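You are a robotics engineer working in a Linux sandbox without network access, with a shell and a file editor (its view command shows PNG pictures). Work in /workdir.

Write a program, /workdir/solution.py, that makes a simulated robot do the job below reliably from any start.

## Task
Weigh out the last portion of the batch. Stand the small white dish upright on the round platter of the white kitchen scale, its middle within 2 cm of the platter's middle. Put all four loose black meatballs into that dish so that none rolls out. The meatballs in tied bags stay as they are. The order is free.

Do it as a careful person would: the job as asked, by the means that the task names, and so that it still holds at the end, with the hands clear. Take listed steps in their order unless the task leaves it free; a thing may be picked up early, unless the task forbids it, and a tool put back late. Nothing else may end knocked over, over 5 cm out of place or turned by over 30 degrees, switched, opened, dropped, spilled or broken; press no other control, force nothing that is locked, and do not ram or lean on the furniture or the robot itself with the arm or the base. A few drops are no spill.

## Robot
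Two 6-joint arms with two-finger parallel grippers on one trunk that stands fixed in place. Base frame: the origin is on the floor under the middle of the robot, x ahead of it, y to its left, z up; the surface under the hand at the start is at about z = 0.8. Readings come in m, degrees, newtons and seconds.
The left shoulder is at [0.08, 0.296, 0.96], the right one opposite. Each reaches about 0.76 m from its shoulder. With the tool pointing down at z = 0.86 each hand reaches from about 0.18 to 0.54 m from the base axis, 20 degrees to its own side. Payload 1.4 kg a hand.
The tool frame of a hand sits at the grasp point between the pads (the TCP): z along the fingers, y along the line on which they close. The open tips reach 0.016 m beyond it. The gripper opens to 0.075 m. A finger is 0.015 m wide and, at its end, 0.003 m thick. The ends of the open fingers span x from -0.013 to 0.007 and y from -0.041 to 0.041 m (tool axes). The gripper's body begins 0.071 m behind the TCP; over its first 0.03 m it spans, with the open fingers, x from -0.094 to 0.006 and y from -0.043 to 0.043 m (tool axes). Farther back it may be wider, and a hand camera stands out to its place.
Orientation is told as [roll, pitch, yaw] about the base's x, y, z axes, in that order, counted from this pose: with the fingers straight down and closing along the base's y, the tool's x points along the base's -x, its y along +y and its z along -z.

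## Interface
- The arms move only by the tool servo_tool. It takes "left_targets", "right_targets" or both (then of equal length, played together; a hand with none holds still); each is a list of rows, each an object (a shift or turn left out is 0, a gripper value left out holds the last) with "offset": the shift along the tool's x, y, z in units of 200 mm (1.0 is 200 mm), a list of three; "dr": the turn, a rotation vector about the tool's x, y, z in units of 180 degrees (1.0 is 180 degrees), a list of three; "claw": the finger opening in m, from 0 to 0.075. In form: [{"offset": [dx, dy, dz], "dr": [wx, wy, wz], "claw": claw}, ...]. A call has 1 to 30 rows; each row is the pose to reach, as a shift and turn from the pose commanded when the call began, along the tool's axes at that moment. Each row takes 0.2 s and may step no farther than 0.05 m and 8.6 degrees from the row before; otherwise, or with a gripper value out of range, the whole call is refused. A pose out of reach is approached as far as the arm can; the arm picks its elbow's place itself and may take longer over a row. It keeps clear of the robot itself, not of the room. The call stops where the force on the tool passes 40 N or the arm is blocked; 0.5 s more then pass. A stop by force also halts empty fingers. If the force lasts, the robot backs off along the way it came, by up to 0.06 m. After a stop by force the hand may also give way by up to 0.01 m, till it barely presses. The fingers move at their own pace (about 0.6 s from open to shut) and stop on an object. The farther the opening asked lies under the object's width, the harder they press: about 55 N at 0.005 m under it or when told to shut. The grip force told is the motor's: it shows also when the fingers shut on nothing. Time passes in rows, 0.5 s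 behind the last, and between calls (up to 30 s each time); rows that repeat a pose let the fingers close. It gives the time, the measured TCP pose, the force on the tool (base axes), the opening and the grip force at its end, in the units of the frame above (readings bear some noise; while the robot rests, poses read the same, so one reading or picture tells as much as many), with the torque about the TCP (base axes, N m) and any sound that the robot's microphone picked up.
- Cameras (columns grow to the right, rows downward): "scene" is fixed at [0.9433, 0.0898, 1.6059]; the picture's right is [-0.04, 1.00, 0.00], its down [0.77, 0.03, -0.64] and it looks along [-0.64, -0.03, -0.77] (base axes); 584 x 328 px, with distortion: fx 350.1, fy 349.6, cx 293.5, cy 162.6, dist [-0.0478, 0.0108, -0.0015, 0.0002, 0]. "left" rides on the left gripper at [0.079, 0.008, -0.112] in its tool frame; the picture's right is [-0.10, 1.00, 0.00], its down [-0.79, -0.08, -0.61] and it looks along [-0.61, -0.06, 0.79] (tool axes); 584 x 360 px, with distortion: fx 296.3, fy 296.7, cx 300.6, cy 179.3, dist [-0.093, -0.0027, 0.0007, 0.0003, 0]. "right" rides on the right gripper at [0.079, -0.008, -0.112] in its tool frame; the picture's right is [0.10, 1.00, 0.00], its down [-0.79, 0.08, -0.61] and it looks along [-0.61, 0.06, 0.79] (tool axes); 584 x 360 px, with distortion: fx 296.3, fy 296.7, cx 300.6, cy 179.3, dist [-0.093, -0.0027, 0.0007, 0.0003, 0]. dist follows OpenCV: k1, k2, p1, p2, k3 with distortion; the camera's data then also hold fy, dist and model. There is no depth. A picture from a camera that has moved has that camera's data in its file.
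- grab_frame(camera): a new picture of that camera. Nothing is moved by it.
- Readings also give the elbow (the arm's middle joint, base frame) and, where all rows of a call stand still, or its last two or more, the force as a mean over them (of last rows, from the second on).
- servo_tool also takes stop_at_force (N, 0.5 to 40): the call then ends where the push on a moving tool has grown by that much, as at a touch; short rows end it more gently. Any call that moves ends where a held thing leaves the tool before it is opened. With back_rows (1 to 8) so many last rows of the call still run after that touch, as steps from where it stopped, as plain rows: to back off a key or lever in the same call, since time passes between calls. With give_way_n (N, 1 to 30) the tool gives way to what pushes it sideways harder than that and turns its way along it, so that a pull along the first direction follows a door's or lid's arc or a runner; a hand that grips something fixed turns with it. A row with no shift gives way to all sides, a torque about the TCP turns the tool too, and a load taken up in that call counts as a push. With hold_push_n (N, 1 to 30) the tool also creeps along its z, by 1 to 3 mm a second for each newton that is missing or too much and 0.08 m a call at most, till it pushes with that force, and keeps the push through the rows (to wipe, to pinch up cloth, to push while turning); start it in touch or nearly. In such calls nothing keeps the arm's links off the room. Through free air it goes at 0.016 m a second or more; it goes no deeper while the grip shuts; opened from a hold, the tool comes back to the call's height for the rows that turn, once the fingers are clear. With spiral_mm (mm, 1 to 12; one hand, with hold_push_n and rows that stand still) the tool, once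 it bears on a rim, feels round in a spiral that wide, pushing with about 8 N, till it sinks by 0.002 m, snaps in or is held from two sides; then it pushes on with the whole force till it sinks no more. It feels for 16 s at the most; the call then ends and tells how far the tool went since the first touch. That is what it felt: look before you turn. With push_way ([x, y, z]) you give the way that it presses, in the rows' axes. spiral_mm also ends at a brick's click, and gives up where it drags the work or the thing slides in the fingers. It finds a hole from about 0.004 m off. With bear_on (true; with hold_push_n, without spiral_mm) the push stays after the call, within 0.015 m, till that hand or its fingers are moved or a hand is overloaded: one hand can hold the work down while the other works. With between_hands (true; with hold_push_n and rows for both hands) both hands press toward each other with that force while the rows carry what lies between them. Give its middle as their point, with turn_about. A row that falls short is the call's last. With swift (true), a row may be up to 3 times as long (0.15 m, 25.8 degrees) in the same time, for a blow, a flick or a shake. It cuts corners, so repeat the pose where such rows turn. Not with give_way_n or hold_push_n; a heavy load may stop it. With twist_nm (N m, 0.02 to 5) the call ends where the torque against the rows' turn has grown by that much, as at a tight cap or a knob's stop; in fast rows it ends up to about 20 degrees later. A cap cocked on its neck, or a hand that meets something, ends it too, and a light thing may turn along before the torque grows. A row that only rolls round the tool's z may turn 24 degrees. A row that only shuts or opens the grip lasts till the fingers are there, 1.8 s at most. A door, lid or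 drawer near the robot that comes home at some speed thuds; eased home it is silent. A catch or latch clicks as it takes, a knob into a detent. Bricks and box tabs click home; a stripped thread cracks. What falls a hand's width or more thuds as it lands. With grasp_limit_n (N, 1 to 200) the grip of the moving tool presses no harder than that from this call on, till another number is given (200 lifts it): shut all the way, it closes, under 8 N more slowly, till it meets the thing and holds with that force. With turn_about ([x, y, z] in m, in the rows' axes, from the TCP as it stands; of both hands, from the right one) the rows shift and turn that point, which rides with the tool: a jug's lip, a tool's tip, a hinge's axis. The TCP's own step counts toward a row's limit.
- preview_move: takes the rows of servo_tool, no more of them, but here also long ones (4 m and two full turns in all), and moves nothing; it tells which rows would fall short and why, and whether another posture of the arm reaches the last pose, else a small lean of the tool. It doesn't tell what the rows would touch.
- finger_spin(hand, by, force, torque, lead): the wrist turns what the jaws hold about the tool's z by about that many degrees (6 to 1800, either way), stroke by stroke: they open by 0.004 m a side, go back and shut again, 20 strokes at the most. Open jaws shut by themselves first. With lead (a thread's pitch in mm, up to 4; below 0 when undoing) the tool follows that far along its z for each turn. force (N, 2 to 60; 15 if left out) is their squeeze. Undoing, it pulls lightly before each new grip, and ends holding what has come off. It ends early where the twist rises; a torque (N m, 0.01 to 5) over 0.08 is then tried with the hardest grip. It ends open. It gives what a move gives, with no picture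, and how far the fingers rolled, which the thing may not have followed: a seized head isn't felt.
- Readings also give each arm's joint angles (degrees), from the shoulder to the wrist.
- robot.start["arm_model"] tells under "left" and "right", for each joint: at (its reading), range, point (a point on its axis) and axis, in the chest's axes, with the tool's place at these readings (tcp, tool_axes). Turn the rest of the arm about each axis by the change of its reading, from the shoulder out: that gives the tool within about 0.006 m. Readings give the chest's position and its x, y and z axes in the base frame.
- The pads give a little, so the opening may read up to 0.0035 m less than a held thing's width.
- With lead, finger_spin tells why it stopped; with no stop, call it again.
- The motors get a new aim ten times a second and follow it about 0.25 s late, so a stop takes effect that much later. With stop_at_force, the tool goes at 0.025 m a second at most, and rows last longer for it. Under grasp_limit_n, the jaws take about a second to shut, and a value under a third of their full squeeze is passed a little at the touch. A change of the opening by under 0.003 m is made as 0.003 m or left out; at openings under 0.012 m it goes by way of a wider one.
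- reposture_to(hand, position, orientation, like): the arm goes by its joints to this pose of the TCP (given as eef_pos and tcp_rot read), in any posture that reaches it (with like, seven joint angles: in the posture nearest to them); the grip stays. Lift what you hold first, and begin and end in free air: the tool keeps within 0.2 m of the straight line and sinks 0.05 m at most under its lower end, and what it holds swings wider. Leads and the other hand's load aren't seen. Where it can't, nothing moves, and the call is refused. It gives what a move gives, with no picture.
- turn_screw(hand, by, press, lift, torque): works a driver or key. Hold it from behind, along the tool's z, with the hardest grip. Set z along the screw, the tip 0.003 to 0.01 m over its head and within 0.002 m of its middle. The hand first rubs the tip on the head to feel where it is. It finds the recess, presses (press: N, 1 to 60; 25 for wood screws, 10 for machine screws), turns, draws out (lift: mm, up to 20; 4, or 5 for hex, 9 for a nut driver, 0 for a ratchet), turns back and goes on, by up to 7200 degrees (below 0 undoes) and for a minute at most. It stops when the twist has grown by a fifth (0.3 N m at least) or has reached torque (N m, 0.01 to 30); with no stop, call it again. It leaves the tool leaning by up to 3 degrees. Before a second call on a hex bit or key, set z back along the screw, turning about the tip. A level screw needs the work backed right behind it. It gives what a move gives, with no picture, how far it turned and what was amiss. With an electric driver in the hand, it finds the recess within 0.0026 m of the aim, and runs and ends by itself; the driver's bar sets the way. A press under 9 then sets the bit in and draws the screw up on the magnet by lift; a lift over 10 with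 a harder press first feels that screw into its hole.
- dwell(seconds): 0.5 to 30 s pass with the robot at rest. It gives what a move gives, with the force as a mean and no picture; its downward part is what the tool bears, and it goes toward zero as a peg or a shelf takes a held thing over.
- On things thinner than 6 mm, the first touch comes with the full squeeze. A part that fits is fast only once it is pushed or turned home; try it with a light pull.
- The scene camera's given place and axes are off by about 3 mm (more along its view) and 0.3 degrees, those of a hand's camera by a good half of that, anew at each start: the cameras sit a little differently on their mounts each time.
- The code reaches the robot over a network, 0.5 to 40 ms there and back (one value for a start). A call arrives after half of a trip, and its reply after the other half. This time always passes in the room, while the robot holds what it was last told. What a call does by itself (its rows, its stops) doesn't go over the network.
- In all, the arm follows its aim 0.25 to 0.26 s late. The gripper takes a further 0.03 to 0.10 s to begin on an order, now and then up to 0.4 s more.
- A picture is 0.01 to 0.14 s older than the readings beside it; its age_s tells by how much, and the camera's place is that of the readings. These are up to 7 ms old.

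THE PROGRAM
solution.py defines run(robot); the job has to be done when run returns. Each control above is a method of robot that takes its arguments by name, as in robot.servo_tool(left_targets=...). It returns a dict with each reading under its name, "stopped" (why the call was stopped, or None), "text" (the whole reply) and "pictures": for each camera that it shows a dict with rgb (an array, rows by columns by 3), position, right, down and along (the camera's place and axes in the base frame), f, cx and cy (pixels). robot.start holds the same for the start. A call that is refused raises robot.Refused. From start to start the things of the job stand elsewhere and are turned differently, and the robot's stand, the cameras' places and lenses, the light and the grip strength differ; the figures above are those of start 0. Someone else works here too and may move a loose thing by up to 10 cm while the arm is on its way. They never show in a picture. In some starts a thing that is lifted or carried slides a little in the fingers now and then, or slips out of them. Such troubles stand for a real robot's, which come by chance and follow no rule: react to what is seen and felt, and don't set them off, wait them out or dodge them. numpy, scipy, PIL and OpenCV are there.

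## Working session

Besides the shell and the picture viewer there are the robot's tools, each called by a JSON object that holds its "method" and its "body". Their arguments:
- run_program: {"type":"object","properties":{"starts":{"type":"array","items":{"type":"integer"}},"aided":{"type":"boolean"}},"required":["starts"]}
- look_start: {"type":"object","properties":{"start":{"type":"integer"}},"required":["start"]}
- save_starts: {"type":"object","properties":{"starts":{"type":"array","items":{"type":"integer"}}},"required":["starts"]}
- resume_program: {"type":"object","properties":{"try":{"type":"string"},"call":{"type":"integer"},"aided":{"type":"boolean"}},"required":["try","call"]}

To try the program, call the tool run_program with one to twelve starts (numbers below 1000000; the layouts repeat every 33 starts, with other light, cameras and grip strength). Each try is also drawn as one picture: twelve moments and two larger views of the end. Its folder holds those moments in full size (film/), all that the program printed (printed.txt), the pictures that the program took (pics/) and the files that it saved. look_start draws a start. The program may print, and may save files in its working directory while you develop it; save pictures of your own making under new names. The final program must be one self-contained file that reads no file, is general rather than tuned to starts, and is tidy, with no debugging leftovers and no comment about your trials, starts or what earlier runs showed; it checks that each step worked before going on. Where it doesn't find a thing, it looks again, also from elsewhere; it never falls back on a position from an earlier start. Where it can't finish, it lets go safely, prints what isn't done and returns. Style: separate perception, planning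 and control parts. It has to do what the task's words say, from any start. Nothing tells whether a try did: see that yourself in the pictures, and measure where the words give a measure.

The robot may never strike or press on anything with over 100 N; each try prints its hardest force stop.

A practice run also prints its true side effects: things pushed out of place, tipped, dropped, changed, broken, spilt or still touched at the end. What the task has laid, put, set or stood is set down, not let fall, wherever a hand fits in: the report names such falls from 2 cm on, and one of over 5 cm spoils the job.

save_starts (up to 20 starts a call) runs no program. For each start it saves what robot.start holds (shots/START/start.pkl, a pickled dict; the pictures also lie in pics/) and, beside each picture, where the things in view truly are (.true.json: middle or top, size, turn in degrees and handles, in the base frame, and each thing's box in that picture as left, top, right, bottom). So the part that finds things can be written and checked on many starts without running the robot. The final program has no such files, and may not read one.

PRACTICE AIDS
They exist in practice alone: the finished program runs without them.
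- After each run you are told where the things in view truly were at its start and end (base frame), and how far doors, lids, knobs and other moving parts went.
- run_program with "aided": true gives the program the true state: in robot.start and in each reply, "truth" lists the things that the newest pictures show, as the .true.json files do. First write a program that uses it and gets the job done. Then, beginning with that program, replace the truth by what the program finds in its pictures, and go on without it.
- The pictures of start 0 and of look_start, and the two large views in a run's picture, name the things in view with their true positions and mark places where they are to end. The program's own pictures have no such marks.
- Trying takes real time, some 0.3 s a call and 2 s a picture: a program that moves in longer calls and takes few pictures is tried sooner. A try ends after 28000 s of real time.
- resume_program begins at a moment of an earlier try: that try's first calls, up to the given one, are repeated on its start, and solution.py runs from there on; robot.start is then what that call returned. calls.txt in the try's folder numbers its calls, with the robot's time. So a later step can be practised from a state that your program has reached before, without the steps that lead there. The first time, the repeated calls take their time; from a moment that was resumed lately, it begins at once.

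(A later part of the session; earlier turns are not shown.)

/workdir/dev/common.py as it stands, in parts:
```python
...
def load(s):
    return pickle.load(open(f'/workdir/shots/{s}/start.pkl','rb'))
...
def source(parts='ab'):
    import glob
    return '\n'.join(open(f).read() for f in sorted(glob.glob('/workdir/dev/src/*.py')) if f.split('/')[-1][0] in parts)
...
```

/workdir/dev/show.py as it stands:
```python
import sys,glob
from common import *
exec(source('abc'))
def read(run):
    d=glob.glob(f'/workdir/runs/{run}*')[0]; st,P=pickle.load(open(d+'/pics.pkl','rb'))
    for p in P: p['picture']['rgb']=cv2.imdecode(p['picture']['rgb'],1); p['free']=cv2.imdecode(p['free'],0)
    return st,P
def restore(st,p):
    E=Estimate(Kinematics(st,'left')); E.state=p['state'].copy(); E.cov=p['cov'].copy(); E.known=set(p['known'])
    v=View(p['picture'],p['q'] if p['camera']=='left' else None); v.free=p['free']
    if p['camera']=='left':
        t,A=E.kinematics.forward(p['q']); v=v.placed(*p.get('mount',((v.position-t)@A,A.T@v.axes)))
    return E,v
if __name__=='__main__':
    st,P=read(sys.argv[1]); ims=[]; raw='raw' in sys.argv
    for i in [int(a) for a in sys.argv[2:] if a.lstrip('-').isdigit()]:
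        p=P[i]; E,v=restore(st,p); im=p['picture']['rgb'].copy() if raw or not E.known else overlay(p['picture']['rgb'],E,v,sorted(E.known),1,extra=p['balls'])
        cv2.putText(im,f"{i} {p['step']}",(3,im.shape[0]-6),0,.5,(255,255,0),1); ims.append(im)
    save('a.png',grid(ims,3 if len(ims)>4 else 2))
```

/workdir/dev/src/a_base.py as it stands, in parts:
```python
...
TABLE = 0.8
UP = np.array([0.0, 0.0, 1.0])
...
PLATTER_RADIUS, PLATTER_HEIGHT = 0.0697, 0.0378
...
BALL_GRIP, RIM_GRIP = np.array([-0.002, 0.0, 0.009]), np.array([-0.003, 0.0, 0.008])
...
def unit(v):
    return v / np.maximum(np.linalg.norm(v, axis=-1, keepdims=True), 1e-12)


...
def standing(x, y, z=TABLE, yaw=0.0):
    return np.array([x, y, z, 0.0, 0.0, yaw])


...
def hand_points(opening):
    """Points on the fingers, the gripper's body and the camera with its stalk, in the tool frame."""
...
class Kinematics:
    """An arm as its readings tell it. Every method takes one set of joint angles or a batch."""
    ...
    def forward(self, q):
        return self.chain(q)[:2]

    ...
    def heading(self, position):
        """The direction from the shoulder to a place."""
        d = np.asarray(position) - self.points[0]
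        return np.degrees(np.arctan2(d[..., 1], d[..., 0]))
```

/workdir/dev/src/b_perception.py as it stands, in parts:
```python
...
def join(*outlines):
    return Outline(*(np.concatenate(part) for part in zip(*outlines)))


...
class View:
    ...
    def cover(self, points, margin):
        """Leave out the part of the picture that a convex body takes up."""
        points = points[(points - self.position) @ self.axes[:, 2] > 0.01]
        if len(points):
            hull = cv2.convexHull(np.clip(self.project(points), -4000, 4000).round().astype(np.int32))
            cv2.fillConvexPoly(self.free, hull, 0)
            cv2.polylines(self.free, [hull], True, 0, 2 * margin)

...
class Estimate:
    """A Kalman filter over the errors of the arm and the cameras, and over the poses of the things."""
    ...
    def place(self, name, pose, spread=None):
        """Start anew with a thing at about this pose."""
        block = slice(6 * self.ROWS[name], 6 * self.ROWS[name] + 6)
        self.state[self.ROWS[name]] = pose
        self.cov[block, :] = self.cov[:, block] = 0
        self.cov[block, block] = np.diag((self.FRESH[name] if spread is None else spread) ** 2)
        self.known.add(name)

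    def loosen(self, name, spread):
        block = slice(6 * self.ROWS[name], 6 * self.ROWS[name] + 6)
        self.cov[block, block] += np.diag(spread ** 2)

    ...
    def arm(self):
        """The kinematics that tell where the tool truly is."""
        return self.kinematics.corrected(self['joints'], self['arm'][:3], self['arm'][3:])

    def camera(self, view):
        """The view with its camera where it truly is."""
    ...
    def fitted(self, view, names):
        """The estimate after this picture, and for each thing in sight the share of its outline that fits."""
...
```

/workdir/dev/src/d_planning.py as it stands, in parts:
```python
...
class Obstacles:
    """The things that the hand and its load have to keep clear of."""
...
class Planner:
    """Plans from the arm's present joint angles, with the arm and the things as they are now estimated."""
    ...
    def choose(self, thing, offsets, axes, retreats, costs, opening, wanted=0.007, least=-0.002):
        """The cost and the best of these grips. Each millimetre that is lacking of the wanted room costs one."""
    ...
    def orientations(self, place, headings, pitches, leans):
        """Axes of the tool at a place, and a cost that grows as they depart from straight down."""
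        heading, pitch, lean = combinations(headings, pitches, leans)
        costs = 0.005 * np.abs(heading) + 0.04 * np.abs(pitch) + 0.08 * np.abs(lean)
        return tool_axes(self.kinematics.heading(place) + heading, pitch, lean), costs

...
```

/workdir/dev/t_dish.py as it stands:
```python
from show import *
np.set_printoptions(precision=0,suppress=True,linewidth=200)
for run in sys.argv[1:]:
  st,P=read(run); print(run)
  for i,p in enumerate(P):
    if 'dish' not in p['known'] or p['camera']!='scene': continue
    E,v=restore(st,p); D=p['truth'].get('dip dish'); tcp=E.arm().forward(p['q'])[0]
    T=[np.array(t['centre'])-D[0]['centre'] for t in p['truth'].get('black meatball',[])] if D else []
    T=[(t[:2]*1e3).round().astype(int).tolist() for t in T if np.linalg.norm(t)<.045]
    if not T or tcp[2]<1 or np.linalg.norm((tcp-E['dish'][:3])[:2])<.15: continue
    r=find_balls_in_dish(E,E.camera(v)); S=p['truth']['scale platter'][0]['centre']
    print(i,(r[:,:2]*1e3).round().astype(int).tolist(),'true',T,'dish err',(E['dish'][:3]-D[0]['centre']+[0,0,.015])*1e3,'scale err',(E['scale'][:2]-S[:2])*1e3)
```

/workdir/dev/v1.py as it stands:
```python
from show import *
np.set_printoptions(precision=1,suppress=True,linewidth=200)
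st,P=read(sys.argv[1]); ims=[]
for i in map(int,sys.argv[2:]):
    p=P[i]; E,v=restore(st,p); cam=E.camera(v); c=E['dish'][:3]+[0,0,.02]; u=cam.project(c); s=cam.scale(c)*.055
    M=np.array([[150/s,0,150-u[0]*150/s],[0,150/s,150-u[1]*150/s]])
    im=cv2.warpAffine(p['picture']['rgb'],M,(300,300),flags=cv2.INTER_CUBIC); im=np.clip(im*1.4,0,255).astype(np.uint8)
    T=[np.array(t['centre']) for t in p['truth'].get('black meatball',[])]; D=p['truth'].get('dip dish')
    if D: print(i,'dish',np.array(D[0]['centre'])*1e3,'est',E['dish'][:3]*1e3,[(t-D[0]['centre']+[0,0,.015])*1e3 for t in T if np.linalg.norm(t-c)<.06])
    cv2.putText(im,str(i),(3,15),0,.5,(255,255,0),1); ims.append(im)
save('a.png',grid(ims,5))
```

View /workdir/start0/pics/000_scene.png

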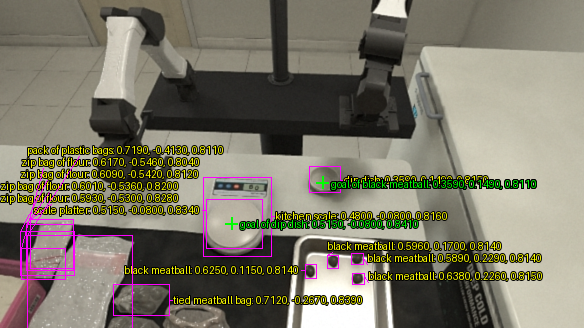

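```bash
cd /workdir/runs && cut -c1-200 008_start1/dbg.txt | head -120
```

```text
   4.0   move right [ 269.6 -401.6  993.9] miss [-0.4 -1.6 -6.1] F [1.4, 0.5, 0.8] open 0.0751
   4.0 == survey call 1
   6.0   move left [ 361.8  149.2 1020. ] miss [ 0.  -0.  -2.4] F [-2.6, 2.9, -2.7] open 0.0751
   6.0 LOOK #0 scene arm [0. 0. 0.] 0.0deg d[335.7, 153.1, 800.0] d0.75 s0.83 t0.73 
   6.0 LOOK #1 left arm [-5.2 -1.4  3.2] 2.5deg d[1.1, -1.2, 0.2] f0.80 / d0.97 s0.80 t0.90 
   6.0   in dish []
   6.0   balls tray [[582, 226, 814], [568, 115, 815], [540, 170, 814], [532, 229, 814]]
   6.0   balls tray [[584, 225, 814], [571, 113, 814], [539, 229, 814], [544, 171, 815]]
   6.0 == take_dish call 4
   6.0   plan take_dish at [336.8 151.9 800.2] off [ 4.3 41.4 28.5] tilt 22 lean -22 open 30 room 9.3 q [  9.  28. 110.  45.  68.  -1.]
  10.0   claw 0.030 -> 0.0304 grip 0.1
  11.9   move left [347.2 211.7 883. ] miss [-0.4 -2.6  0.2] F [0.1, -1.1, 1.8] open 0.0304
  11.9 LOOK #2 left arm [-1.5 -0.8  1.1] 0.2deg d[0.8, 0.6, -0.1] d0.68 s0.92 
  11.9   plan take_dish at [337.6 152.6 800.1] off [ 4.2 41.4 28.4] tilt 22 lean -22 open 30 room 9.2 q [  9.  28. 110.  45.  68.  -1.]
  13.2   move left [349.1 216.9 880. ] miss [-0.5  1.1 -1.5] F [-1.3, -0.6, 1.1] open 0.0304
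  15.0   move left [348.1 206.  851.1] miss [0.6 2.1 0.4] F [-0.9, 0.7, 2.8] open 0.0304
  15.0 LOOK #3 left arm [-0.   0.9 -0.5] 0.2deg d[0.2, -0.2, 0.1] d0.80 s0.94 
  16.7   move left [346.  193.4 827.7] miss [-0.1 -0.4 -0.6] F [1.2, 0.8, 2.1] open 0.0304
  16.7   LANDED [0.  0.4 1.6] ang 0.1 F [1.2, 0.8, 2.1]
  18.5   claw 0.000 -> 0.0104 grip 28.6
  20.2   move left [345.4 193.8 857.3] miss [-0.9  0.7  0.7] F [0.5, -0.5, -2.5] open 0.0104
  20.2 LOOK #4 left arm [-0.7  0.4  0.1] 0.0deg d[2.0, -1.8, 0.6] d0.73 s0.93 
  20.2   in hand [ -5.8 -29.6  42.4] tilt [-3.2  1. ] foot [339.  151.3 831.5]
  20.2 == set_dish_down call 14
  20.2   plan set_dish at [458.8 -79.7 837.9] off [-12.   40.3  30.7] tilt 18 lean -18 open 22 room 11.2 q [33. 61. 42. 67. 77. 43.]
  24.7   move left [439.9 -26.5 883. ] miss [-4.   3.1 -4.9] F [-7.3, 5.0, -2.6] open 0.0103
  24.7 LOOK #5 left arm [-0.2  0.1 -1.4] 0.1deg d[-0.9, -0.3, 0.7] d0.82 
  24.7   in hand [ -5.1 -30.6  40.3] tilt [0.  0.3] foot [444.7 -68.3 857.9]
  24.7   plan set_dish at [459.1 -79.9 837.9] off [-11.   40.2  29.2] tilt 18 lean -18 open 22 room 9.8 q [33. 63. 38. 70. 77. 43.]
  25.9   move left [444.8 -31.1 889. ] miss [-0.5 -1.3  1.1] F [-5.8, 4.3, -1.3] open 0.0103
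  27.2   move left [450.4 -33.9 872.2] miss [-0.2  0.8 -0.7] F [-4.6, 3.3, -0.7] open 0.0103
  28.3   move left [454.7 -37.8 867.2] miss [ 0.9 -0.2  3.3] F [-5.3, 4.7, -0.2] open 0.0103
  29.4   move left [456.3 -38.8 865. ] miss [ 2.2 -0.9  2.2] F [1.0, -0.7, -1.0] open 0.0101
  30.9   move left [455.9 -38.6 864.3] miss [ 1.8 -0.6  1.6] F [6.7, -3.1, 0.3] open 0.0097
  30.9   LANDED [ 1.8 -0.6  1.6] ang 1.1 F [6.7, -3.1, 0.3]
  32.4   claw 0.022 -> 0.0218 grip 0.1
  34.5   move left [450.5 -26.1 906.6] miss [-1.  -2.9 -3.8] F [0.5, -0.9, -2.0] open 0.0218
  34.5 == survey call 23
  37.1   move left [ 352.8  148.  1018.4] miss [ 1.4 -2.2 -0.3] F [4.1, -2.6, 2.1] open 0.0218
  38.5   claw 0.075 -> 0.0751 grip 0.1
  38.5 LOOK #6 scene arm [-0.  -0.2  0. ] 0.0deg d[0.2, 0.5, 0.0] d0.90 s0.79 t0.83 
  38.5 LOOK #7 left arm [-0.8 -1.6  0.6] 0.5deg d[0.6, -0.6, 0.6] f0.43 / d0.70 s0.83 t0.75 
  38.5   in dish []
  38.5   balls tray [[583, 226, 815], [569, 115, 814], [541, 170, 814], [533, 229, 815]]
  38.5   balls tray [[584, 225, 814], [544, 170, 814], [570, 114, 814]]
  38.5 == take_ball call 27
  38.5   plan take_ball at [582.6 226.3 814.5] off [-4.7 -0.2  7.9] tilt 18 lean 0 open 44 room 7.2 q [ 8. 62. 46. 56. 94. 11.]
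  41.5   claw 0.044 -> 0.0452 grip 0.1
  44.3   move left [564.8 225.2 881.1] miss [1.5 0.7 0.7] F [-2.4, 0.3, 0.1] open 0.0452
  44.3 LOOK #8 left arm [ 0.1 -1.9 -1.2] 0.4deg b[0.6, -0.1, 0.1] b1.00 t0.75 
  44.3   plan take_ball at [583.2 226.2 814.6] off [-4.7 -0.2  7.9] tilt 18 lean 0 open 44 room 7.3 q [ 8. 63. 44. 57. 94. 10.]
  45.9   move left [562.9 225.5 881.1] miss [-0.9 -0.8 -0.6] F [15.0, -3.4, 1.3] open 0.0452
  48.0   move left [573.9 225.5 841. ] miss [-2.  -1.2 -3.5] F [-6.8, 0.6, -0.8] open 0.0452
  48.0 LOOK #9 left arm [ 0.1 -0.   0. ] 0.2deg b[-0.2, -0.0, -0.2] b1.00 t0.79 
  49.6   move left [584.  226.7 824.4] miss [ 1.1 -0.2  2.3] F [-8.1, 0.8, 0.6] open 0.0452
  50.8   move left [584.1 226.9 821.8] miss [0.4 0.  2.2] F [4.1, -1.3, -0.8] open 0.0452
  51.7   move left [584.6 226.9 820.5] miss [ 0.9 -0.   1. ] F [6.1, -0.9, 0.7] open 0.0452
  51.7   LANDED [ 0.9 -0.   1. ] ang 0.3 F [6.1, -0.9, 0.7]
  54.0   claw 0.000 -> 0.0212 grip 7.3
  56.3   move left [579.2 226.9 867. ] miss [ -3.8  -1.4 -10.7] F [0.4, 0.7, -0.4] open 0.0212
  56.3 == serve_ball call 38
  56.3   spot [18.4 -7.6 25. ] held [-3.1 -0.   7.5]
  56.3   plan serve_ball at [459.6 -79.7 838.5] off [12.7 -4.6 29.9] tilt 30 lean 0 open 30 room 3.9 q [43. 58. 47. 49. 98. 14.]
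  61.8   move left [449.3 -63.9 921. ] miss [ 0.6 -0.8 -3.8] F [4.5, -4.1, 0.1] open 0.0212
  61.8 LOOK #10 left arm [-0.2  3.1 -2.3] 0.3deg d[0.7, -0.8, 0.2] d0.87 t0.64 
  64.2   move left [472.1 -79.8 891.3] miss [-2.4  0.2  3.1] F [-5.3, 4.6, -1.1] open 0.0212
  65.7   move left [481.4 -81.8 868. ] miss [ 1.2  1.2 -0.4] F [-5.9, 4.8, -0.5] open 0.0212
  65.7   LANDED [0.8 1.5 1.2] ang 1.1 F [-5.9, 4.8, -0.5]
  67.5   claw 0.030 -> 0.0302 grip 0.0
  69.8   move left [470.  -79.1 906.5] miss [ 1.8 -2.4 -3.1] F [1.2, -1.0, -2.2] open 0.0302
  69.8 == survey call 44
  72.8   move left [ 357.4  154.6 1025.5] miss [ 3.7 -2.2  3.6] F [5.1, -3.9, 3.2] open 0.0302
  75.0   claw 0.075 -> 0.0747 grip 0.2
  75.0 LOOK #11 scene arm [ 0.1  0.1 -0.1] 0.0deg d[-0.1, 0.7, 0.1] d0.71 s0.77 t0.86 
  75.0 LOOK #12 left arm [ 0.6 -0.3  2.5] 0.4deg d[0.0, 0.1, 0.0] f0.91 / d0.52 s0.82 t0.89 
  75.0   in dish [[18, -10]]
  75.0   balls tray [[569, 115, 814], [541, 171, 814], [533, 229, 814]]
  75.0   balls tray [[543, 171, 814], [538, 229, 814], [570, 115, 814]]
  75.0 == take_ball call 48
  75.0   plan take_ball at [568.9 114.6 814.5] off [-1.1  6.5  6.5] tilt 33 lean 0 open 44 room 6.0 q [ 15.  64.  45.  58.  62. -61.]
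  81.0   claw 0.044 -> 0.0446 grip 0.0
  83.9   move left [563.8 159.8 879.2] miss [-1.6 -0.2 -0.6] F [-5.9, 0.5, 0.3] open 0.0446
  83.9 LOOK #13 left arm [-0.  -0.9 -0.1] 0.9deg b[1.7, 0.9, -0.1] b0.93 s0.82 t0.40 
  83.9   plan take_ball at [570.6 115.5 814.4] off [-1.2  6.5  6.5] tilt 33 lean 0 open 44 room 5.9 q [ 14.  65.  43.  60.  61. -61.]
  86.5   move left [566.9 161.2 877.9] miss [-0.1 -0.5 -2.1] F [-10.8, 0.6, -1.7] open 0.0446
  88.5   move left [572.2 137.3 844.4] miss [ 0.6 -0.9  1.6] F [2.3, 0.2, 1.8] open 0.0446
  88.5 LOOK #14 left arm [ 0.4  0.5 -1.2] 0.2deg b[-0.2, 0.2, 0.1] b0.81 s0.53 t0.44 
  90.4   move left [574.8 125.2 825.4] miss [1.1 1.5 3.8] F [-1.8, 0.6, 2.1] open 0.0446
  92.1   move left [573.4 121.8 816. ] miss [-0.7 -0.4 -3.2] F [0.3, 0.1, 1.6] open 0.0446
  92.1   LANDED [-0.8 -0.4 -3.2] ang 0.4 F [0.3, 0.1, 1.6]
  94.5   claw 0.000 -> 0.0239 grip 5.7
  96.8   move left [574.2 121.3 875. ] miss [ 1.1 -0.5 -1.1] F [3.3, -0.2, -1.2] open 0.0239
  96.8 == serve_ball call 58
  96.8   spot [-18.5   7.8  27.9] held [-3.3  0.   6.5]
  96.8   plan serve_ball at [459.9 -80.3 838.8] off [-23.5  10.4  32.5] tilt 24 lean 0 open 33 room 1.6 q [45. 53. 53. 53. 97. 16.]
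 102.7   move left [417.3 -54.5 930.4] miss [-1.1 -1.3 -3.1] F [2.1, -2.7, -0.1] open 0.0239
 102.7 LOOK #15 left arm [-0.4 -0.  -0.2] 0.2deg d[0.2, -0.3, 0.0] d0.72 s0.81 t0.65 
 105.2   move left [438.4 -63.1 893. ] miss [-0.8  1.4  1.3] F [-8.5, 6.6, -0.8] open 0.0239
 106.7   move left [444.4 -66.7 872.3] miss [0.6 0.3 0.6] F [0.7, 0.8, 1.4] open 0.0239
 107.6   move left [445.5 -67.8 871.7] miss [ 1.2 -0.6  1.8] F [-1.4, -0.5, 1.7] open 0.0239
 107.6   LANDED [ 1.2 -0.5  1.8] ang 0.3 F [-1.4, -0.5, 1.7]
 108.8   claw 0.033 -> 0.0329 grip 0.0
 111.3   move left [434.9 -62.8 914.5] miss [ 0.7 -1.2  1. ] F [0.2, 0.6, -1.7] open 0.0329
 111.3 == survey call 65
 114.1   move left [ 353.6  158.3 1023.2] miss [0.4 0.3 2.2] F [4.0, -3.2, 2.8] open 0.0329
 115.6   claw 0.075 -> 0.0745 grip 0.1
 115.6 LOOK #16 scene arm [ 0. -0. -0.] 0.0deg d[-0.2, 0.4, 0.0] d0.72 s0.78 t0.78 
 115.6 LOOK #17 left arm [-0.2  0.2  1.9] 0.4deg d[0.2, -0.3, 0.1] d0.57 s0.82 t0.90 
 115.6   in dish [[-16, 8], [16, -8]]
 115.6   balls tray [[541, 170, 815], [532, 229, 814]]
 115.6   balls tray [[538, 228, 814]]
 115.6 == take_ball call 69
 115.6   plan take_ball at [540.8 170.2 814.5] off [-3.5  1.6  8.4] tilt 12 lean 0 open 44 room 7.7 q [15. 61. 48. 62. 89. -9.]
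 119.2   claw 0.044 -> 0.0436 grip 0.1
 121.7   move left [528.2 178.  881.8] miss [-2.5  0.7 -1.3] F [-5.1, 0.4, -0.5] open 0.0436
 121.7 LOOK #18 left arm [-0.1 -1.3 -0.7] 0.1deg d[0.4, -0.4, 0.1] b[-0.9, 0.5, -0.1] b0.87 d0.75 t0.75 
 121.7   plan take_ball at [539.9 170.7 814.4] off [-3.7  1.   8.4] tilt 12 lean 0 open 44 room 7.8 q [15. 60. 49. 61. 91.  1.]
 123.6   move left [530.6 174.9 883.8] miss [ 1.7 -1.3  0.1] F [4.0, -1.4, -0.9] open 0.0436
 125.7   move left [536.  174.8 848. ] miss [-0.7  0.8  1.4] F [-0.8, 0.3, 0.8] open 0.0436
 125.7 LOOK #19 left arm [ 0.6 -0.3  0. ] 0.2deg b[0.0, -0.0, -0.0] b1.00 t0.88 
```

```bash
cd /workdir/runs && cut -c1-200 008_start8/dbg.txt | head -70; cat 009_start4/printed.txt | head -30
```

```text
   2.9   move right [ 270. -398.  999.] miss [ 0.  2. -1.] F [5.7, -1.7, 2.2] open 0.0750
   2.9 == survey call 1
   4.8   move left [ 362.   148.  1021.6] miss [ 0.3 -1.2 -0.7] F [-6.0, 3.3, -3.6] open 0.0750
   4.8 LOOK #0 scene arm [0. 0. 0.] 0.0deg d[358.7, 141.1, 800.1] d0.88 s0.78 t0.78 
   4.8 LOOK #1 left arm [ 5.2  4.2 -0.3] 2.6deg d[3.1, -1.8, 0.8] f0.87 / d0.94 s0.91 t0.96 
   4.8   in dish []
   4.8   balls tray [[692, 228, 815], [652, 173, 814], [679, 118, 814], [644, 232, 814]]
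   4.8   balls tray []
   4.8 == take_dish call 4
   4.8   plan take_dish at [361.8 139.3 800.9] off [ 4.3 41.4 28.4] tilt 22 lean -22 open 30 room 9.9 q [ 10.  28. 108.  42.  66.   0.]
   8.3   claw 0.030 -> 0.0298 grip 0.1
  10.2   move left [365.8 201.1 883.5] miss [-1.7  0.1 -2.4] F [2.1, 0.4, 0.5] open 0.0298
  10.2 LOOK #2 left arm [ 0.4 -1.1  2.2] 0.5deg d[-0.1, 0.6, -0.0] d0.72 s0.93 
  10.2   plan take_dish at [361.7 139.9 800.9] off [ 4.2 41.4 28.4] tilt 22 lean -22 open 30 room 9.9 q [ 10.  27. 109.  41.  66.  -0.]
  11.6   move left [367.2 202.7 884.9] miss [ 0.3 -0.1  1.2] F [3.0, -0.2, -0.9] open 0.0298
  13.5   move left [366.  191.4 853. ] miss [ 1.2  1.2 -0.2] F [-1.0, 0.6, 0.8] open 0.0298
  13.5 LOOK #3 left arm [ 0.4  0.9 -0.7] 0.2deg d[0.2, -0.2, 0.1] d0.79 s0.98 
  15.3   move left [362.5 178.4 831.4] miss [-0.4 -1.3  0.1] F [0.6, 1.2, 1.9] open 0.0298
  16.2   move left [362.4 179.6 827.2] miss [-0.4  0.9 -1.9] F [2.4, -1.1, 0.7] open 0.0298
  16.2   LANDED [-0.4  0.9 -1.9] ang 0.2 F [2.4, -1.1, 0.7]
  17.9   claw 0.000 -> 0.0090 grip 39.8
  19.7   move left [362.6 180.  857.6] miss [0.2 0.5 0.7] F [-0.2, -0.4, -3.4] open 0.0087
  19.7 LOOK #4 left arm [-0.2  0.2 -0.3] 0.2deg d[0.2, -1.9, 7.4] d0.82 s0.95 
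  19.7   in hand [ -4.4 -33.7  33.8] tilt [-13.9  -2. ] foot [362.5 138.2 839.1]
  19.7 == set_dish_down call 15
  19.7   plan set_dish at [567.6 -80.7 837.4] off [-38.9  13.8  24.4] tilt 16 lean -15 open 22 room 5.3 q [ 34.  63.  39.  60.  86. 102.]
  24.5   move left [508.3 -62.5 884.5] miss [-3.4  2.5 -7.4] F [-6.4, 5.1, -1.3] open 0.0087
  24.5 LOOK #5 left arm [-0.1  1.  -1.5] 0.3deg d[-0.6, -1.7, -0.3] d0.85 s0.53 
  24.5   in hand [ -1.4 -34.7  32.9] tilt [-4.9 -8.8] foot [553.5 -72.3 854.1]
  24.5 SETBACK no room or reach to set the dish down
  24.5 == back_off call 17
  26.0   claw 0.036 -> 0.0357 grip 0.0
  27.3   move left [510.7 -63.4 918.2] miss [ 0.3 -0.2  1.8] F [-12.8, 8.3, -2.5] open 0.0357
  27.3 == survey call 19
  30.7   move left [ 354.4  145.4 1023.5] miss [-1.8  0.9  0.6] F [3.4, -2.6, 2.4] open 0.0357
  32.0   claw 0.075 -> 0.0747 grip 0.0
  32.0 LOOK #6 scene arm [-0.5  0.1 -0. ] 0.0deg d[0.5, 2.1, -16.4] d0.28 s0.75 t0.83 / s0.75 t0.83 / d0.87 s0.77 t0.83 
  32.0 LOOK #7 left arm [ 0.1 -1.6  1. ] 0.6deg d[0.6, -0.4, 0.4] f0.80 / d0.65 s0.86 t0.86 
  32.0   in dish []
  32.0   balls tray [[691, 226, 815], [651, 170, 814], [679, 116, 814], [643, 230, 814]]
  32.0   balls tray [[686, 224, 815], [676, 113, 814]]
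  32.0 == take_dish call 23
  32.0   plan take_dish at [554.5 -70.5 838.2] off [-23.4  34.5  28.3] tilt 22 lean -22 open 30 room 7.7 q [29. 63. 37. 58. 77. 61.]
  35.5   claw 0.030 -> 0.0298 grip 0.1
  38.3   move left [514.2 -21.3 927. ] miss [ 0.5 -0.6 -1.1] F [6.6, -2.5, 2.7] open 0.0298
  38.3 LOOK #8 left arm [-0.9  1.2 -1.4] 0.2deg d[-0.9, -1.0, -0.3] d0.74 s0.68 
  38.3   plan take_dish at [553.7 -71.5 837.9] off [-23.4  34.5  28.3] tilt 22 lean -22 open 30 room 7.3 q [29. 64. 36. 58. 77. 61.]
  39.5   move left [512.5 -22.6 926.4] miss [-1.   0.2 -2.9] F [-2.1, 1.5, -0.6] open 0.0298
  41.2   move left [521.  -32.4 901.4] miss [1.1 1.5 2.6] F [-8.3, 5.3, -1.7] open 0.0298
  41.2 LOOK #9 left arm [ 0.5 -0.2  1.3] 0.1deg d[-0.3, -0.1, 0.0] d0.45 s0.74 
  43.2   move left [522.9 -42.4 873.7] miss [-1.  -0.4 -1.3] F [1.7, -0.3, 1.9] open 0.0298
  43.2   LANDED [-1.6  0.5  1. ] ang 0.5 F [1.7, -0.3, 1.9]
  45.1   claw 0.000 -> 0.0115 grip 26.2
  47.6 TEXT stopped in row 6 (left hand): the held thing left the tool; the commanded pose is now the measured one ['stopped in row 6 (left hand): the held thing left the tool; the commanded pose is n
  47.6 SETBACK the arm stopped short (stopped in row 6 (left hand): the held thing left the tool; the commanded pose is now the measured one)
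  47.6 == back_off call 32
  48.7   claw 0.036 -> 0.0360 grip 0.1
  49.8   move left [522.  -40.8 916. ] miss [ 0.7 -0.4 -0.7] F [-9.2, 3.5, -2.3] open 0.0360
  49.8 == survey call 34
  52.8   move left [ 357.3  144.4 1023.3] miss [ 0.5 -1.1  2.2] F [3.9, -2.2, 2.4] open 0.0360
  54.8   claw 0.075 -> 0.0750 grip 0.0
  54.8 LOOK #10 scene arm [-0.5  0.  -0. ] 0.0deg d[2.8, -50.3, -0.1] d0.13 s0.84 t0.84 / s0.84 t0.84 / d0.91 s0.80 t0.84 
  54.8 LOOK #11 left arm [ 0.5 -0.4  0.2] 0.2deg d[0.1, -0.8, 0.2] f0.82 / d0.89 s0.86 t0.85 
  54.8   in dish []
  54.8   balls tray [[692, 226, 815], [651, 171, 814], [678, 116, 815], [644, 230, 814]]
  54.8   balls tray [[690, 225, 814], [673, 113, 814]]
  54.8 == take_dish call 38
  54.8   plan take_dish at [ 556.3 -122.8  838. ] off [-37.4  18.2  28.4] tilt 22 lean -22 open 30 room 7.6 q [39. 61. 42. 52. 91. 98.]
  58.2   claw 0.030 -> 0.0310 grip 0.1
  61.3   move left [491.9 -98.3 931.7] miss [0.1 0.6 2.4] F [-6.7, 5.5, -1.6] open 0.0310
(60, -16.0, [(7.8, 4.8), (8.5, 4.4), (16.2, [10.7, 10.5])])
(75, -15.0, [(7.9, 3.7), (11.2, 3.6), (15.4, [10.0, 9.5])])
(90, -17.0, [(8.1, 4.1), (10.2, 4.6), (15.2, [5.3, 4.1])])
(105, -20.0, [(8.9, 4.6), (11.3, 4.4), (14.5, [10.0, 9.9])])
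(120, -20.0, [(8.6, 3.7), (11.4, 3.7), (14.9, [9.5, 9.2])])
(135, -19.0, [(8.8, 4.3), (11.3, 4.6), (15.5, [10.2, 9.4])])
(150, -21.0, [(9.1, 4.1), (10.8, 4.1), (14.9, [9.5, 9.0])])
(165, -25.0, [(8.9, 3.6), (9.9, 3.7), (15.3, [10.5, 8.5])])
(180, -27.0, [(6.6, 4.4), (10.0, 4.3), (14.9, [10.0, 9.9])])
(195, -29.0, [(6.1, 3.2), (9.8, 4.3), (15.0, [4.3, 4.1])])
(210, -27.0, [(7.0, 4.4), (10.8, 4.3), (15.4, [9.5, 9.4])])
(225, -26.0, [(7.0, 3.7), (10.5, 4.3), (13.8, [4.8, 4.4])])
(240, -30.0, [(6.9, 3.6), (10.8, 3.6), (14.2, [3.9, 3.2])])
(255, -28.0, [(8.2, 4.3), (11.1, 4.3), (13.9, [4.8, 4.4])])
(270, 'a pose is out of reach')
(285, 'a pose is out of reach')
(300, 'a pose is out of reach')
```

```bash
cd /workdir/dev && python3 t_dish.py 008_start1 008_start2 008_start3 008_start5 008_start0 006_start4 2>&1 | cut -c1-200; python3 v1.py 008_start1 11 16 21 26 12 17 22 27 20 25
```

```text
008_start1
11 [[18, -10]] true [[19, -10]] dish err [-4.  0.  1.] scale err [-6.  0.]
16 [[-14, 6], [16, -8]] true [[-17, 6], [18, -10]] dish err [-4. -0.  1.] scale err [-6. -0.]
21 [[-8, -2], [10, -20], [14, 14], [-18, 18]] true [[6, 16], [-18, 5], [4, -20]] dish err [-8.  0. -0.] scale err [-6. -0.]
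26 [[-12, -8], [-18, 16], [14, -18], [12, 16]] true [[7, 16], [-17, 10], [-15, -16], [9, -19]] dish err [-6.  0.  2.] scale err [-6. -0.]
008_start2
11 [[20, -10]] true [[20, -9]] dish err [-1.  0.  0.] scale err [-3.  2.]
16 [[-14, 4], [18, -10]] true [[-12, 4], [20, -9]] dish err [-1.  0.  1.] scale err [-3.  2.]
21 [[24, 8], [-6, -4], [8, 24], [20, -14]] true [[-13, 0], [12, 17], [20, -9]] dish err [-2.  1.  1.] scale err [-3.  1.]
26 [[-12, -14], [-4, 10], [20, 14], [20, -12]] true [[-17, -7], [17, 13], [-12, 17], [19, -12]] dish err [-1. -1.  2.] scale err [-3.  1.]
008_start3
11 [[18, 16]] true [[17, 13]] dish err [-2.  0.  1.] scale err [-3.  1.]
16 [[16, -10], [18, 16]] true [[10, -13], [17, 13]] dish err [-1. -0.  1.] scale err [-2.  1.]
21 [[20, 14], [-6, 14], [14, -10]] true [[9, -12], [-12, 10], [17, 12]] dish err [-2. -0.  1.] scale err [-1.  1.]
008_start5
11 [[-14, 4]] true [[-16, 3]] dish err [ 2. -2.  1.] scale err [ 1. -2.]
16 [[-14, 4], [14, -6]] true [[19, -9], [-16, 3]] dish err [ 2. -3.  1.] scale err [-0. -2.]
21 [[-12, 6], [18, 16], [14, -6]] true [[14, 14], [19, -10], [-16, 3]] dish err [ 1. -4.  2.] scale err [-0. -2.]
26 [[14, 16], [-4, -12], [-16, 14], [20, -6]] true [[14, 14], [19, -10], [-6, -13], [-17, 10]] dish err [-0. -3.  2.] scale err [-0. -3.]
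008_start0
28 [[18, -6]] true [[15, -5]] dish err [-2.  1.  1.] scale err [-4.  2.]
36 [[18, -6]] true [[15, -5]] dish err [-2.  1.  1.] scale err [-4.  1.]
38 [[18, -6]] true [[15, -5]] dish err [-1.  1.  1.] scale err [-4.  1.]
40 [[18, -6]] true [[15, -5]] dish err [-1.  1.  1.] scale err [-4.  1.]
45 [[-14, 6], [18, -4]] true [[15, -6], [-16, 6]] dish err [-1.  0.  2.] scale err [-4.  1.]
52 [[20, 2], [-12, 8], [-2, -14]] true [[19, 2], [-17, 7], [-6, -16]] dish err [-5.  1.  2.] scale err [-4.  1.]
006_start4
11 [[2, 12]] true [[-1, 11]] dish err [-2. -2.  1.] scale err [-4. -1.]
16 [[4, -14], [6, 12]] true [[0, -15], [-1, 12]] dish err [-1. -1.  1.] scale err [-3. -1.]
20 [[6, -14], [8, 12]] true [[0, -15], [-1, 12]] dish err [-1. -1.  2.] scale err [-3. -2.]
25 [[20, -4], [-6, -12], [4, 16]] true [[-7, -13], [20, -8], [-2, 13]] dish err [-2. -2.  2.] scale err [-3. -2.]
11 dish [464. -80. 853.] est [460.3 -79.9 838.8] [array([ 19., -10.,  21.])]
16 dish [464. -80. 853.] est [459.9 -80.2 838.9] [array([-17.,   6.,  21.]), array([ 18., -10.,  21.])]
21 dish [468. -76. 853.] est [459.7 -75.6 837.8] [array([ 6., 16., 21.]), array([-18.,   5.,  21.]), array([  4., -20.,  21.])]
26 dish [468. -76. 853.] est [462.4 -75.9 840.2] [array([ 7., 16., 21.]), array([-17.,  10.,  21.]), array([-15., -16.,  21.]), array([  9., -19.,  21.])]
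12 dish [464. -80. 853.] est [460.3 -79.8 838.8] [array([ 19., -10.,  21.])]
17 dish [464. -80. 853.] est [460.1 -80.5 839. ] [array([-17.,   6.,  21.]), array([ 18., -10.,  21.])]
22 dish [468. -76. 853.] est [462.8 -76.6 839.9] [array([ 6., 16., 21.]), array([-18.,   5.,  21.]), array([  4., -20.,  21.])]
27 dish [468. -76. 853.] est [462.9 -76.  840.4] [array([ 7., 16., 21.]), array([-17.,  10.,  21.]), array([-15., -16.,  21.]), array([  9., -19.,  21.])]
20 dish [464. -80. 853.] est [460.7 -80.8 839.1] [array([-17.,   6.,  21.]), array([ 18., -10.,  21.])]
25 dish [468. -76. 853.] est [463.2 -76.3 840. ] [array([ 6., 16., 21.]), array([-18.,   5.,  21.]), array([  4., -20.,  21.])]
```

View /workdir/view/a.png

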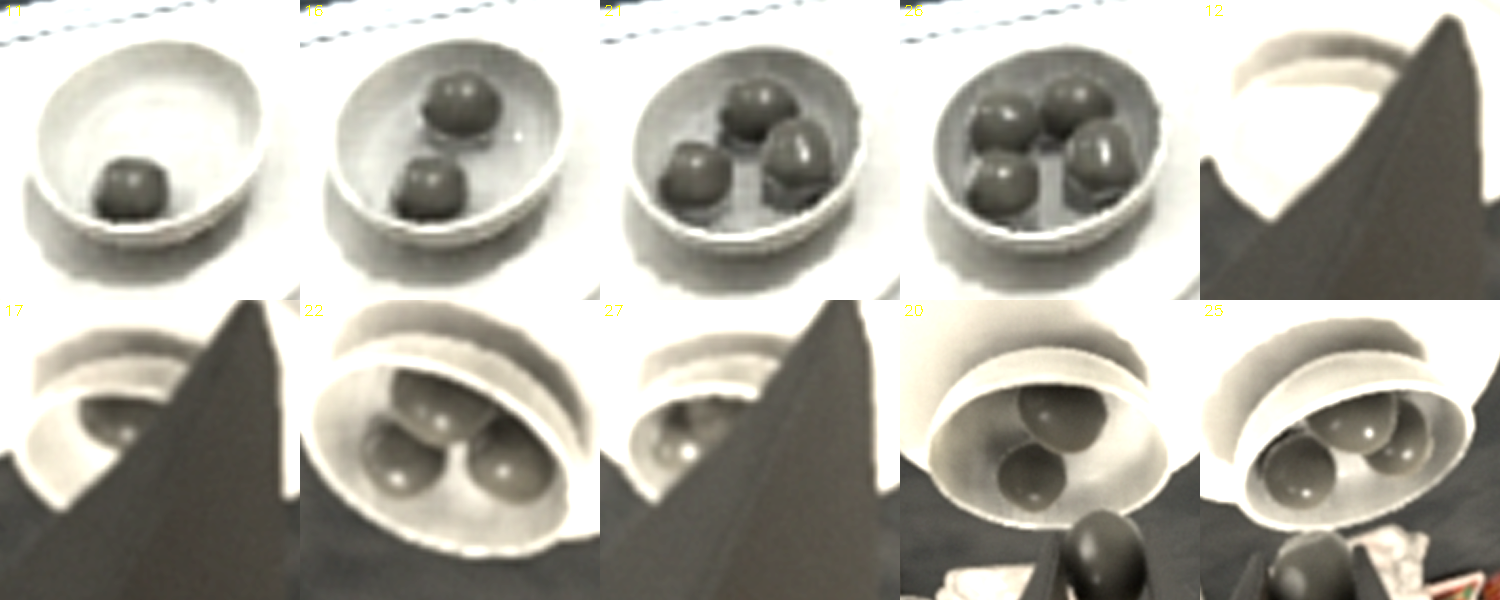

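```bash
cd /workdir/dev && cp -r src src_v2 && cat > t_serve.py <<'E'
import sys,time
from common import *
exec(source('abcd'))
np.set_printoptions(precision=1,suppress=True,linewidth=190)
st=load(0); K=Kinematics(st,'left')
for pl in ([.465,-.03],[.515,-.08],[.565,-.08]):
    E=Estimate(K); pl=np.array([*pl,TABLE+PLATTER_HEIGHT]); E.place('scale',standing(*pl[:2])); E.place('dish',standing(*pl))
    h=K.heading(pl); print('platter',pl,h)
    for az in range(0,360,45):
        row=[]
        spot=lambda a: pl+0.02*np.array([np.cos(np.radians(h+a)),np.sin(np.radians(h+a)),0])+.021*UP
        for others in ([],[90,180,270]):
          for drop in (.008,.012,.015):
            P=Planner(K,K.HOME,Obstacles(E,[spot(az+o) for o in others]))
            axes,costs=P.orientations(pl,range(-90,91,15),range(0,51,6),(-24,-12,0,12,24))
            off=spot(az)+drop*UP-pl-axes@BALL_GRIP; ret=0.045*unit(UP-1.5*axes[:,:,2])
            c,g=P.choose(pl,off,axes,ret,costs*.2,.031,.01,-.01)
            room=P.obstacles.room((pl+g.offset)[None],g.axes[None],hand_points(g.opening))[0]
            row.append('%4.1f t%2.0f l%3.0f'%(room*1e3,np.degrees(np.arccos(-g.axes[2,2])),np.degrees(np.arcsin(g.axes[2,1]))))
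        print('%3d'%az,' | '.join(row))
E
python3 t_serve.py
```

```text
platter [ 0.5 -0.   0.8] -39.166731231663235
  0  7.0 t24 l  0 |  8.1 t24 l  0 | 10.5 t33 l-24 |  2.3 t24 l  0 |  3.9 t30 l  0 |  5.6 t36 l  0
 45  7.0 t24 l  0 |  8.1 t24 l  0 | 10.5 t33 l-24 |  2.3 t24 l  0 |  3.8 t24 l  0 |  5.5 t30 l  0
 90  6.2 t27 l-12 |  7.6 t32 l-12 |  8.6 t27 l-12 |  2.9 t22 l 12 |  4.7 t22 l 12 |  6.0 t17 l 12
135  4.6 t18 l  0 |  6.2 t24 l  0 |  7.4 t25 l 24 |  4.4 t18 l  0 |  5.4 t18 l  0 |  6.8 t18 l  0
180  4.6 t18 l  0 |  6.2 t24 l  0 |  7.2 t30 l  0 |  4.4 t18 l  0 |  5.4 t18 l  0 |  6.8 t18 l  0
225  4.6 t18 l  0 |  6.1 t18 l  0 |  7.4 t25 l-24 |  4.4 t18 l  0 |  5.4 t18 l  0 |  6.8 t18 l  0
270  6.2 t27 l 12 |  7.6 t32 l 12 |  7.8 t24 l-24 |  2.9 t22 l-12 |  4.7 t22 l-12 |  6.0 t17 l-12
315  7.0 t24 l  0 |  8.1 t24 l  0 | 10.0 t42 l-24 |  2.3 t24 l  0 |  3.9 t30 l  0 |  5.6 t36 l  0
platter [ 0.5 -0.1  0.8] -39.86125090193235
  0  6.7 t36 l  0 |  8.2 t38 l-24 | 10.6 t38 l-24 |  1.4 t36 l  0 |  3.9 t36 l  0 |  5.6 t36 l  0
 45  6.5 t48 l  0 |  8.4 t33 l-24 | 10.5 t33 l-24 |  1.5 t38 l-24 |  3.8 t38 l-24 |  5.3 t38 l-24
 90  4.2 t33 l-24 |  7.0 t38 l-24 |  7.7 t38 l-24 |  1.5 t38 l-24 |  3.8 t38 l-24 |  5.3 t38 l-24
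135  3.4 t32 l 12 |  4.8 t42 l  0 |  6.8 t30 l 24 |  2.1 t27 l 12 |  4.8 t42 l  0 |  6.4 t42 l  0
180  4.0 t30 l  0 |  5.5 t30 l  0 |  7.2 t30 l  0 |  3.5 t30 l  0 |  5.0 t30 l  0 |  6.6 t30 l  0
225  3.3 t27 l-12 |  4.8 t42 l  0 |  6.8 t30 l-24 |  2.1 t27 l-12 |  4.8 t42 l  0 |  6.4 t42 l  0
270  3.3 t30 l-24 |  7.0 t38 l 24 |  7.4 t25 l-24 |  1.4 t30 l-24 |  2.9 t27 l-24 |  4.6 t30 l-24
315  6.5 t48 l  0 |  8.4 t33 l 24 | 10.5 t33 l 24 |  1.5 t38 l 24 |  3.8 t38 l 24 |  5.3 t38 l 24
platter [ 0.6 -0.1  0.8] -36.95510520349139
  0  6.5 t48 l  0 |  7.7 t47 l-24 |  9.3 t47 l-24 |  0.2 t49 l 12 |  3.0 t48 l  0 |  5.0 t48 l  0
 45  5.8 t49 l-12 |  7.9 t42 l-24 | 10.0 t42 l-24 |  1.5 t42 l-24 |  3.6 t42 l-24 |  5.2 t42 l-24
 90  3.2 t47 l-24 |  4.9 t47 l-24 |  5.6 t52 l-24 | -0.3 t43 l-12 |  2.6 t47 l-24 |  4.1 t47 l-24
135  2.8 t38 l 12 |  4.6 t38 l 12 |  6.2 t38 l 12 |  0.9 t48 l  0 |  2.8 t38 l 12 |  4.9 t38 l 12
180  3.1 t36 l  0 |  5.1 t36 l  0 |  6.9 t36 l  0 |  3.1 t36 l  0 |  4.9 t36 l  0 |  6.6 t36 l  0
225  2.8 t38 l-12 |  4.6 t38 l-12 |  6.2 t38 l-12 |  0.9 t48 l  0 |  2.8 t38 l-12 |  4.9 t38 l-12
270  3.2 t47 l 24 |  4.9 t47 l 24 |  5.2 t38 l-24 | -0.4 t43 l-12 |  2.6 t47 l 24 |  4.1 t47 l 24
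315  5.8 t49 l 12 |  7.9 t42 l 24 | 10.0 t42 l 24 |  1.5 t42 l 24 |  3.6 t42 l 24 |  5.2 t42 l 24
```

```bash
cd /workdir/runs && grep -h TEXT 00[5-9]*/dbg.txt | cut -c1-420 | awk '{$1=""; print}' | sort | uniq -c | sort -rn | head; grep -n -B12 -A3 "Traceback" 008_start3/dbg.txt | cut -c1-220; cat 008_start3/printed.txt | head -20
```

```text
      4  TEXT None ["left hand out of reach, approached as far as the arm can: row 1 (row 1: the arm can't take that pose from this posture; short by 0.0 m and 4.0 degrees)"]
      2  TEXT None ["left hand out of reach, approached as far as the arm can: row 1 (row 1: the arm can't take that pose from this posture; short by 0.0 m and 3.0 degrees)"]
      1  TEXT stopped in row 6 (left hand): the held thing left the tool; the commanded pose is now the measured one ['stopped in row 6 (left hand): the held thing left the tool; the commanded pose is now the measured one']
161- 179.9 == serve_ball call 102
162- 179.9   spot [-15.9 -12.   25. ] held [-1.6 -0.   6.7]
163- 179.9   plan serve_ball at [516.3 -84.9 839.4] off [-21.5 -11.   29. ] tilt 42 lean 0 open 30 room -1.9 q [ 46.  52.  60.  32. 111.  29.]
164- 186.0   move left [449.9 -83.7 919.5] miss [ 1.1  0.9 -1.5] F [3.9, -5.0, 0.1] open 0.0203
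165- 186.0 LOOK #25 left arm [ 0.6  1.6 -0.6] 0.3deg d[0.1, 0.0, 0.0] d0.70 t0.46 
166- 188.7   move left [482.5 -90.5 888.5] miss [-2.9  2.1 -1.9] F [-4.5, 5.8, -0.6] open 0.0203
167- 190.0   move left [ 495.3 -100.2  882.2] miss [ 1.1 -6.  10.4] F [-5.1, 4.8, 0.5] open 0.0203
168- 191.5   move left [ 498.9 -104.1  880. ] miss [ 3.8 -9.7  9.8] F [-1.8, -0.3, 2.6] open 0.0203
169- 192.7 SETBACK the arm stopped short (it did not arrive)
170- 192.7 == back_off call 108
171- 193.8   claw 0.036 -> 0.0365 grip 0.7
172- 195.5 SETBACK the arm stopped short (it did not arrive)
173: 195.5 Traceback (most recent call last):
174-  File "solution.py", line 1204, in run
175-    self.serve_ball()
176-    ~~~~~~~~~~~~~~~^^
--
186-    ~~~~~~~~~~^^^^^^^^^^^^^^^^
187-  File "solution.py", line 1019, in slide
188-    self.arm.follow(self.planner().line(thing + grip.offset + share * grip.retreat), 0.008)
189-    ~~~~~~~~~~~~~~~^^^^^^^^^^^^^^^^^^^^^^^^^^^^^^^^^^^^^^^^^^^^^^^^^^^^^^^^^^^^^^^^^^^^^^^^
190-  File "solution.py", line 1231, in g
191-    r = f(self, *a, **k)
192-  File "solution.py", line 976, in follow
193-    raise Setback(f"the arm stopped short ({reply['stopped'] or 'it did not arrive'})")
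194-<run_path>.Setback: the arm stopped short (it did not arrive)
195-
196-During handling of the above exception, another exception occurred:
197-
198:Traceback (most recent call last):
199-  File "solution.py", line 1288, in run
200-    _run(_Robot(robot))
201-    ~~~~^^^^^^^^^^^^^^^
Setback: the arm stopped short (it did not arrive).
Traceback (most recent call last):
  File "solution.py", line 1204, in run
    self.serve_ball()
    ~~~~~~~~~~~~~~~^^
  File "solution.py", line 1231, in g
    r = f(self, *a, **k)
  File "solution.py", line 1180, in serve_ball
    self.land(self.estimate['dish'][:3], grip)
    ~~~~~~~~~^^^^^^^^^^^^^^^^^^^^^^^^^^^^^^^^^
  File "solution.py", line 1231, in g
    r = f(self, *a, **k)
  File "solution.py", line 1028, in land
    self.slide(thing, grip, 0)
    ~~~~~~~~~~^^^^^^^^^^^^^^^^
  File "solution.py", line 1019, in slide
    self.arm.follow(self.planner().line(thing + grip.offset + share * grip.retreat), 0.008)
    ~~~~~~~~~~~~~~~^^^^^^^^^^^^^^^^^^^^^^^^^^^^^^^^^^^^^^^^^^^^^^^^^^^^^^^^^^^^^^^^^^^^^^^^
  File "solution.py", line 1231, in g
    r = f(self, *a, **k)
```

```bash
cd /workdir/dev && grep -h "MISSED" ../runs/008_*/dbg.txt | cut -c1-160; cat > t_refit.py <<'E'
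from show import *
np.set_printoptions(precision=1,suppress=True,linewidth=200)
for run in sys.argv[1:]:
  st,P=read(run); out=[]
  for i,p in enumerate(P):
    if i==0 or p['step']!='serve_ball' or p['camera']!='left': continue
    E,v=restore(st,p); E.state=P[i-1]['state'].copy(); E.cov=P[i-1]['cov'].copy()
    E.loosen('arm',E.DRIFT['arm']); E.loosen('dish',E.DRIFT['dish'])
    t,A=E.arm().forward(p['q']); E.camera(v).cover(t+(BALL_GRIP+.016*np.vstack([np.eye(3),-np.eye(3)]))@A.T,4)
    F,f=E.fitted(v,sorted(E.known-{'ball'}))
    G=copy.deepcopy(E); G.state[G.ROWS['dish'],:2]+=[.02,.01]; _,g=G.fitted(v,sorted(E.known-{'ball'}))
    out.append('%d %.2f (moved %.2f)'%(i,f.get('dish',-1),g.get('dish',-1)))
  print(run,out)
E
python3 t_refit.py 008_start0 008_start8 008_start1 008_start2 008_start3 008_start5
```

```text
  65.4 LOOK #10 left arm [-0.4  1.  -0.8] 0.3deg  d0.45 s0.49 t0.61 / s0.41 t0.61 / t0.60 MISSED {'dish', 'scale'}
 244.8 LOOK #53 left arm [-0.5 -0.1  0.7] 0.2deg  f0.64 / d0.37 s0.88 t0.83 / s0.88 t0.84 MISSED {'dish'}
 110.3 LOOK #20 left arm [-0.  -0.  -0.8] 0.1deg  d0.12 s0.55 / s0.53 MISSED {'dish'}
 358.6 LOOK #60 left arm [ 0.4 -0.1 -0.1] 0.0deg  d0.39 MISSED {'dish'}
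 367.0 LOOK #62 left arm [-0.1 -0.8  0.4] 0.4deg  f0.85 / d0.14 s0.84 t0.83 / s0.84 t0.83 MISSED {'dish'}
 373.3 LOOK #63 left arm [-0.7 -0.8 -0.6] 0.3deg  d0.25 s0.73 / s0.73 MISSED {'dish'}
 379.1 LOOK #65 left arm [1.  0.6 0.7] 0.5deg  f0.84 / d0.19 s0.84 t0.85 / s0.84 t0.85 MISSED {'dish'}
 384.7 LOOK #66 left arm [-0.9 -1.  -0.5] 0.5deg  d0.27 s0.70 / s0.71 MISSED {'dish'}
008_start0 ['10 0.90 (moved 0.30)', '27 0.93 (moved 0.21)', '44 0.86 (moved 0.25)', '51 0.79 (moved 0.33)']
008_start8 ['20 0.88 (moved 0.40)', '25 0.86 (moved 0.32)', '30 0.79 (moved 0.40)']
008_start1 ['10 0.88 (moved 0.13)', '15 0.79 (moved 0.27)', '20 0.92 (moved 0.19)', '25 0.88 (moved 0.27)']
008_start2 ['10 0.89 (moved 0.26)', '15 0.77 (moved 0.33)', '20 0.80 (moved 0.41)', '25 0.96 (moved 0.43)']
008_start3 ['10 0.93 (moved 0.17)', '15 0.91 (moved 0.20)', '20 0.95 (moved 0.39)', '25 0.71 (moved 0.31)']
008_start5 ['10 0.72 (moved 0.31)', '15 0.95 (moved 0.32)', '20 0.88 (moved 0.33)', '25 0.97 (moved 0.24)']
```

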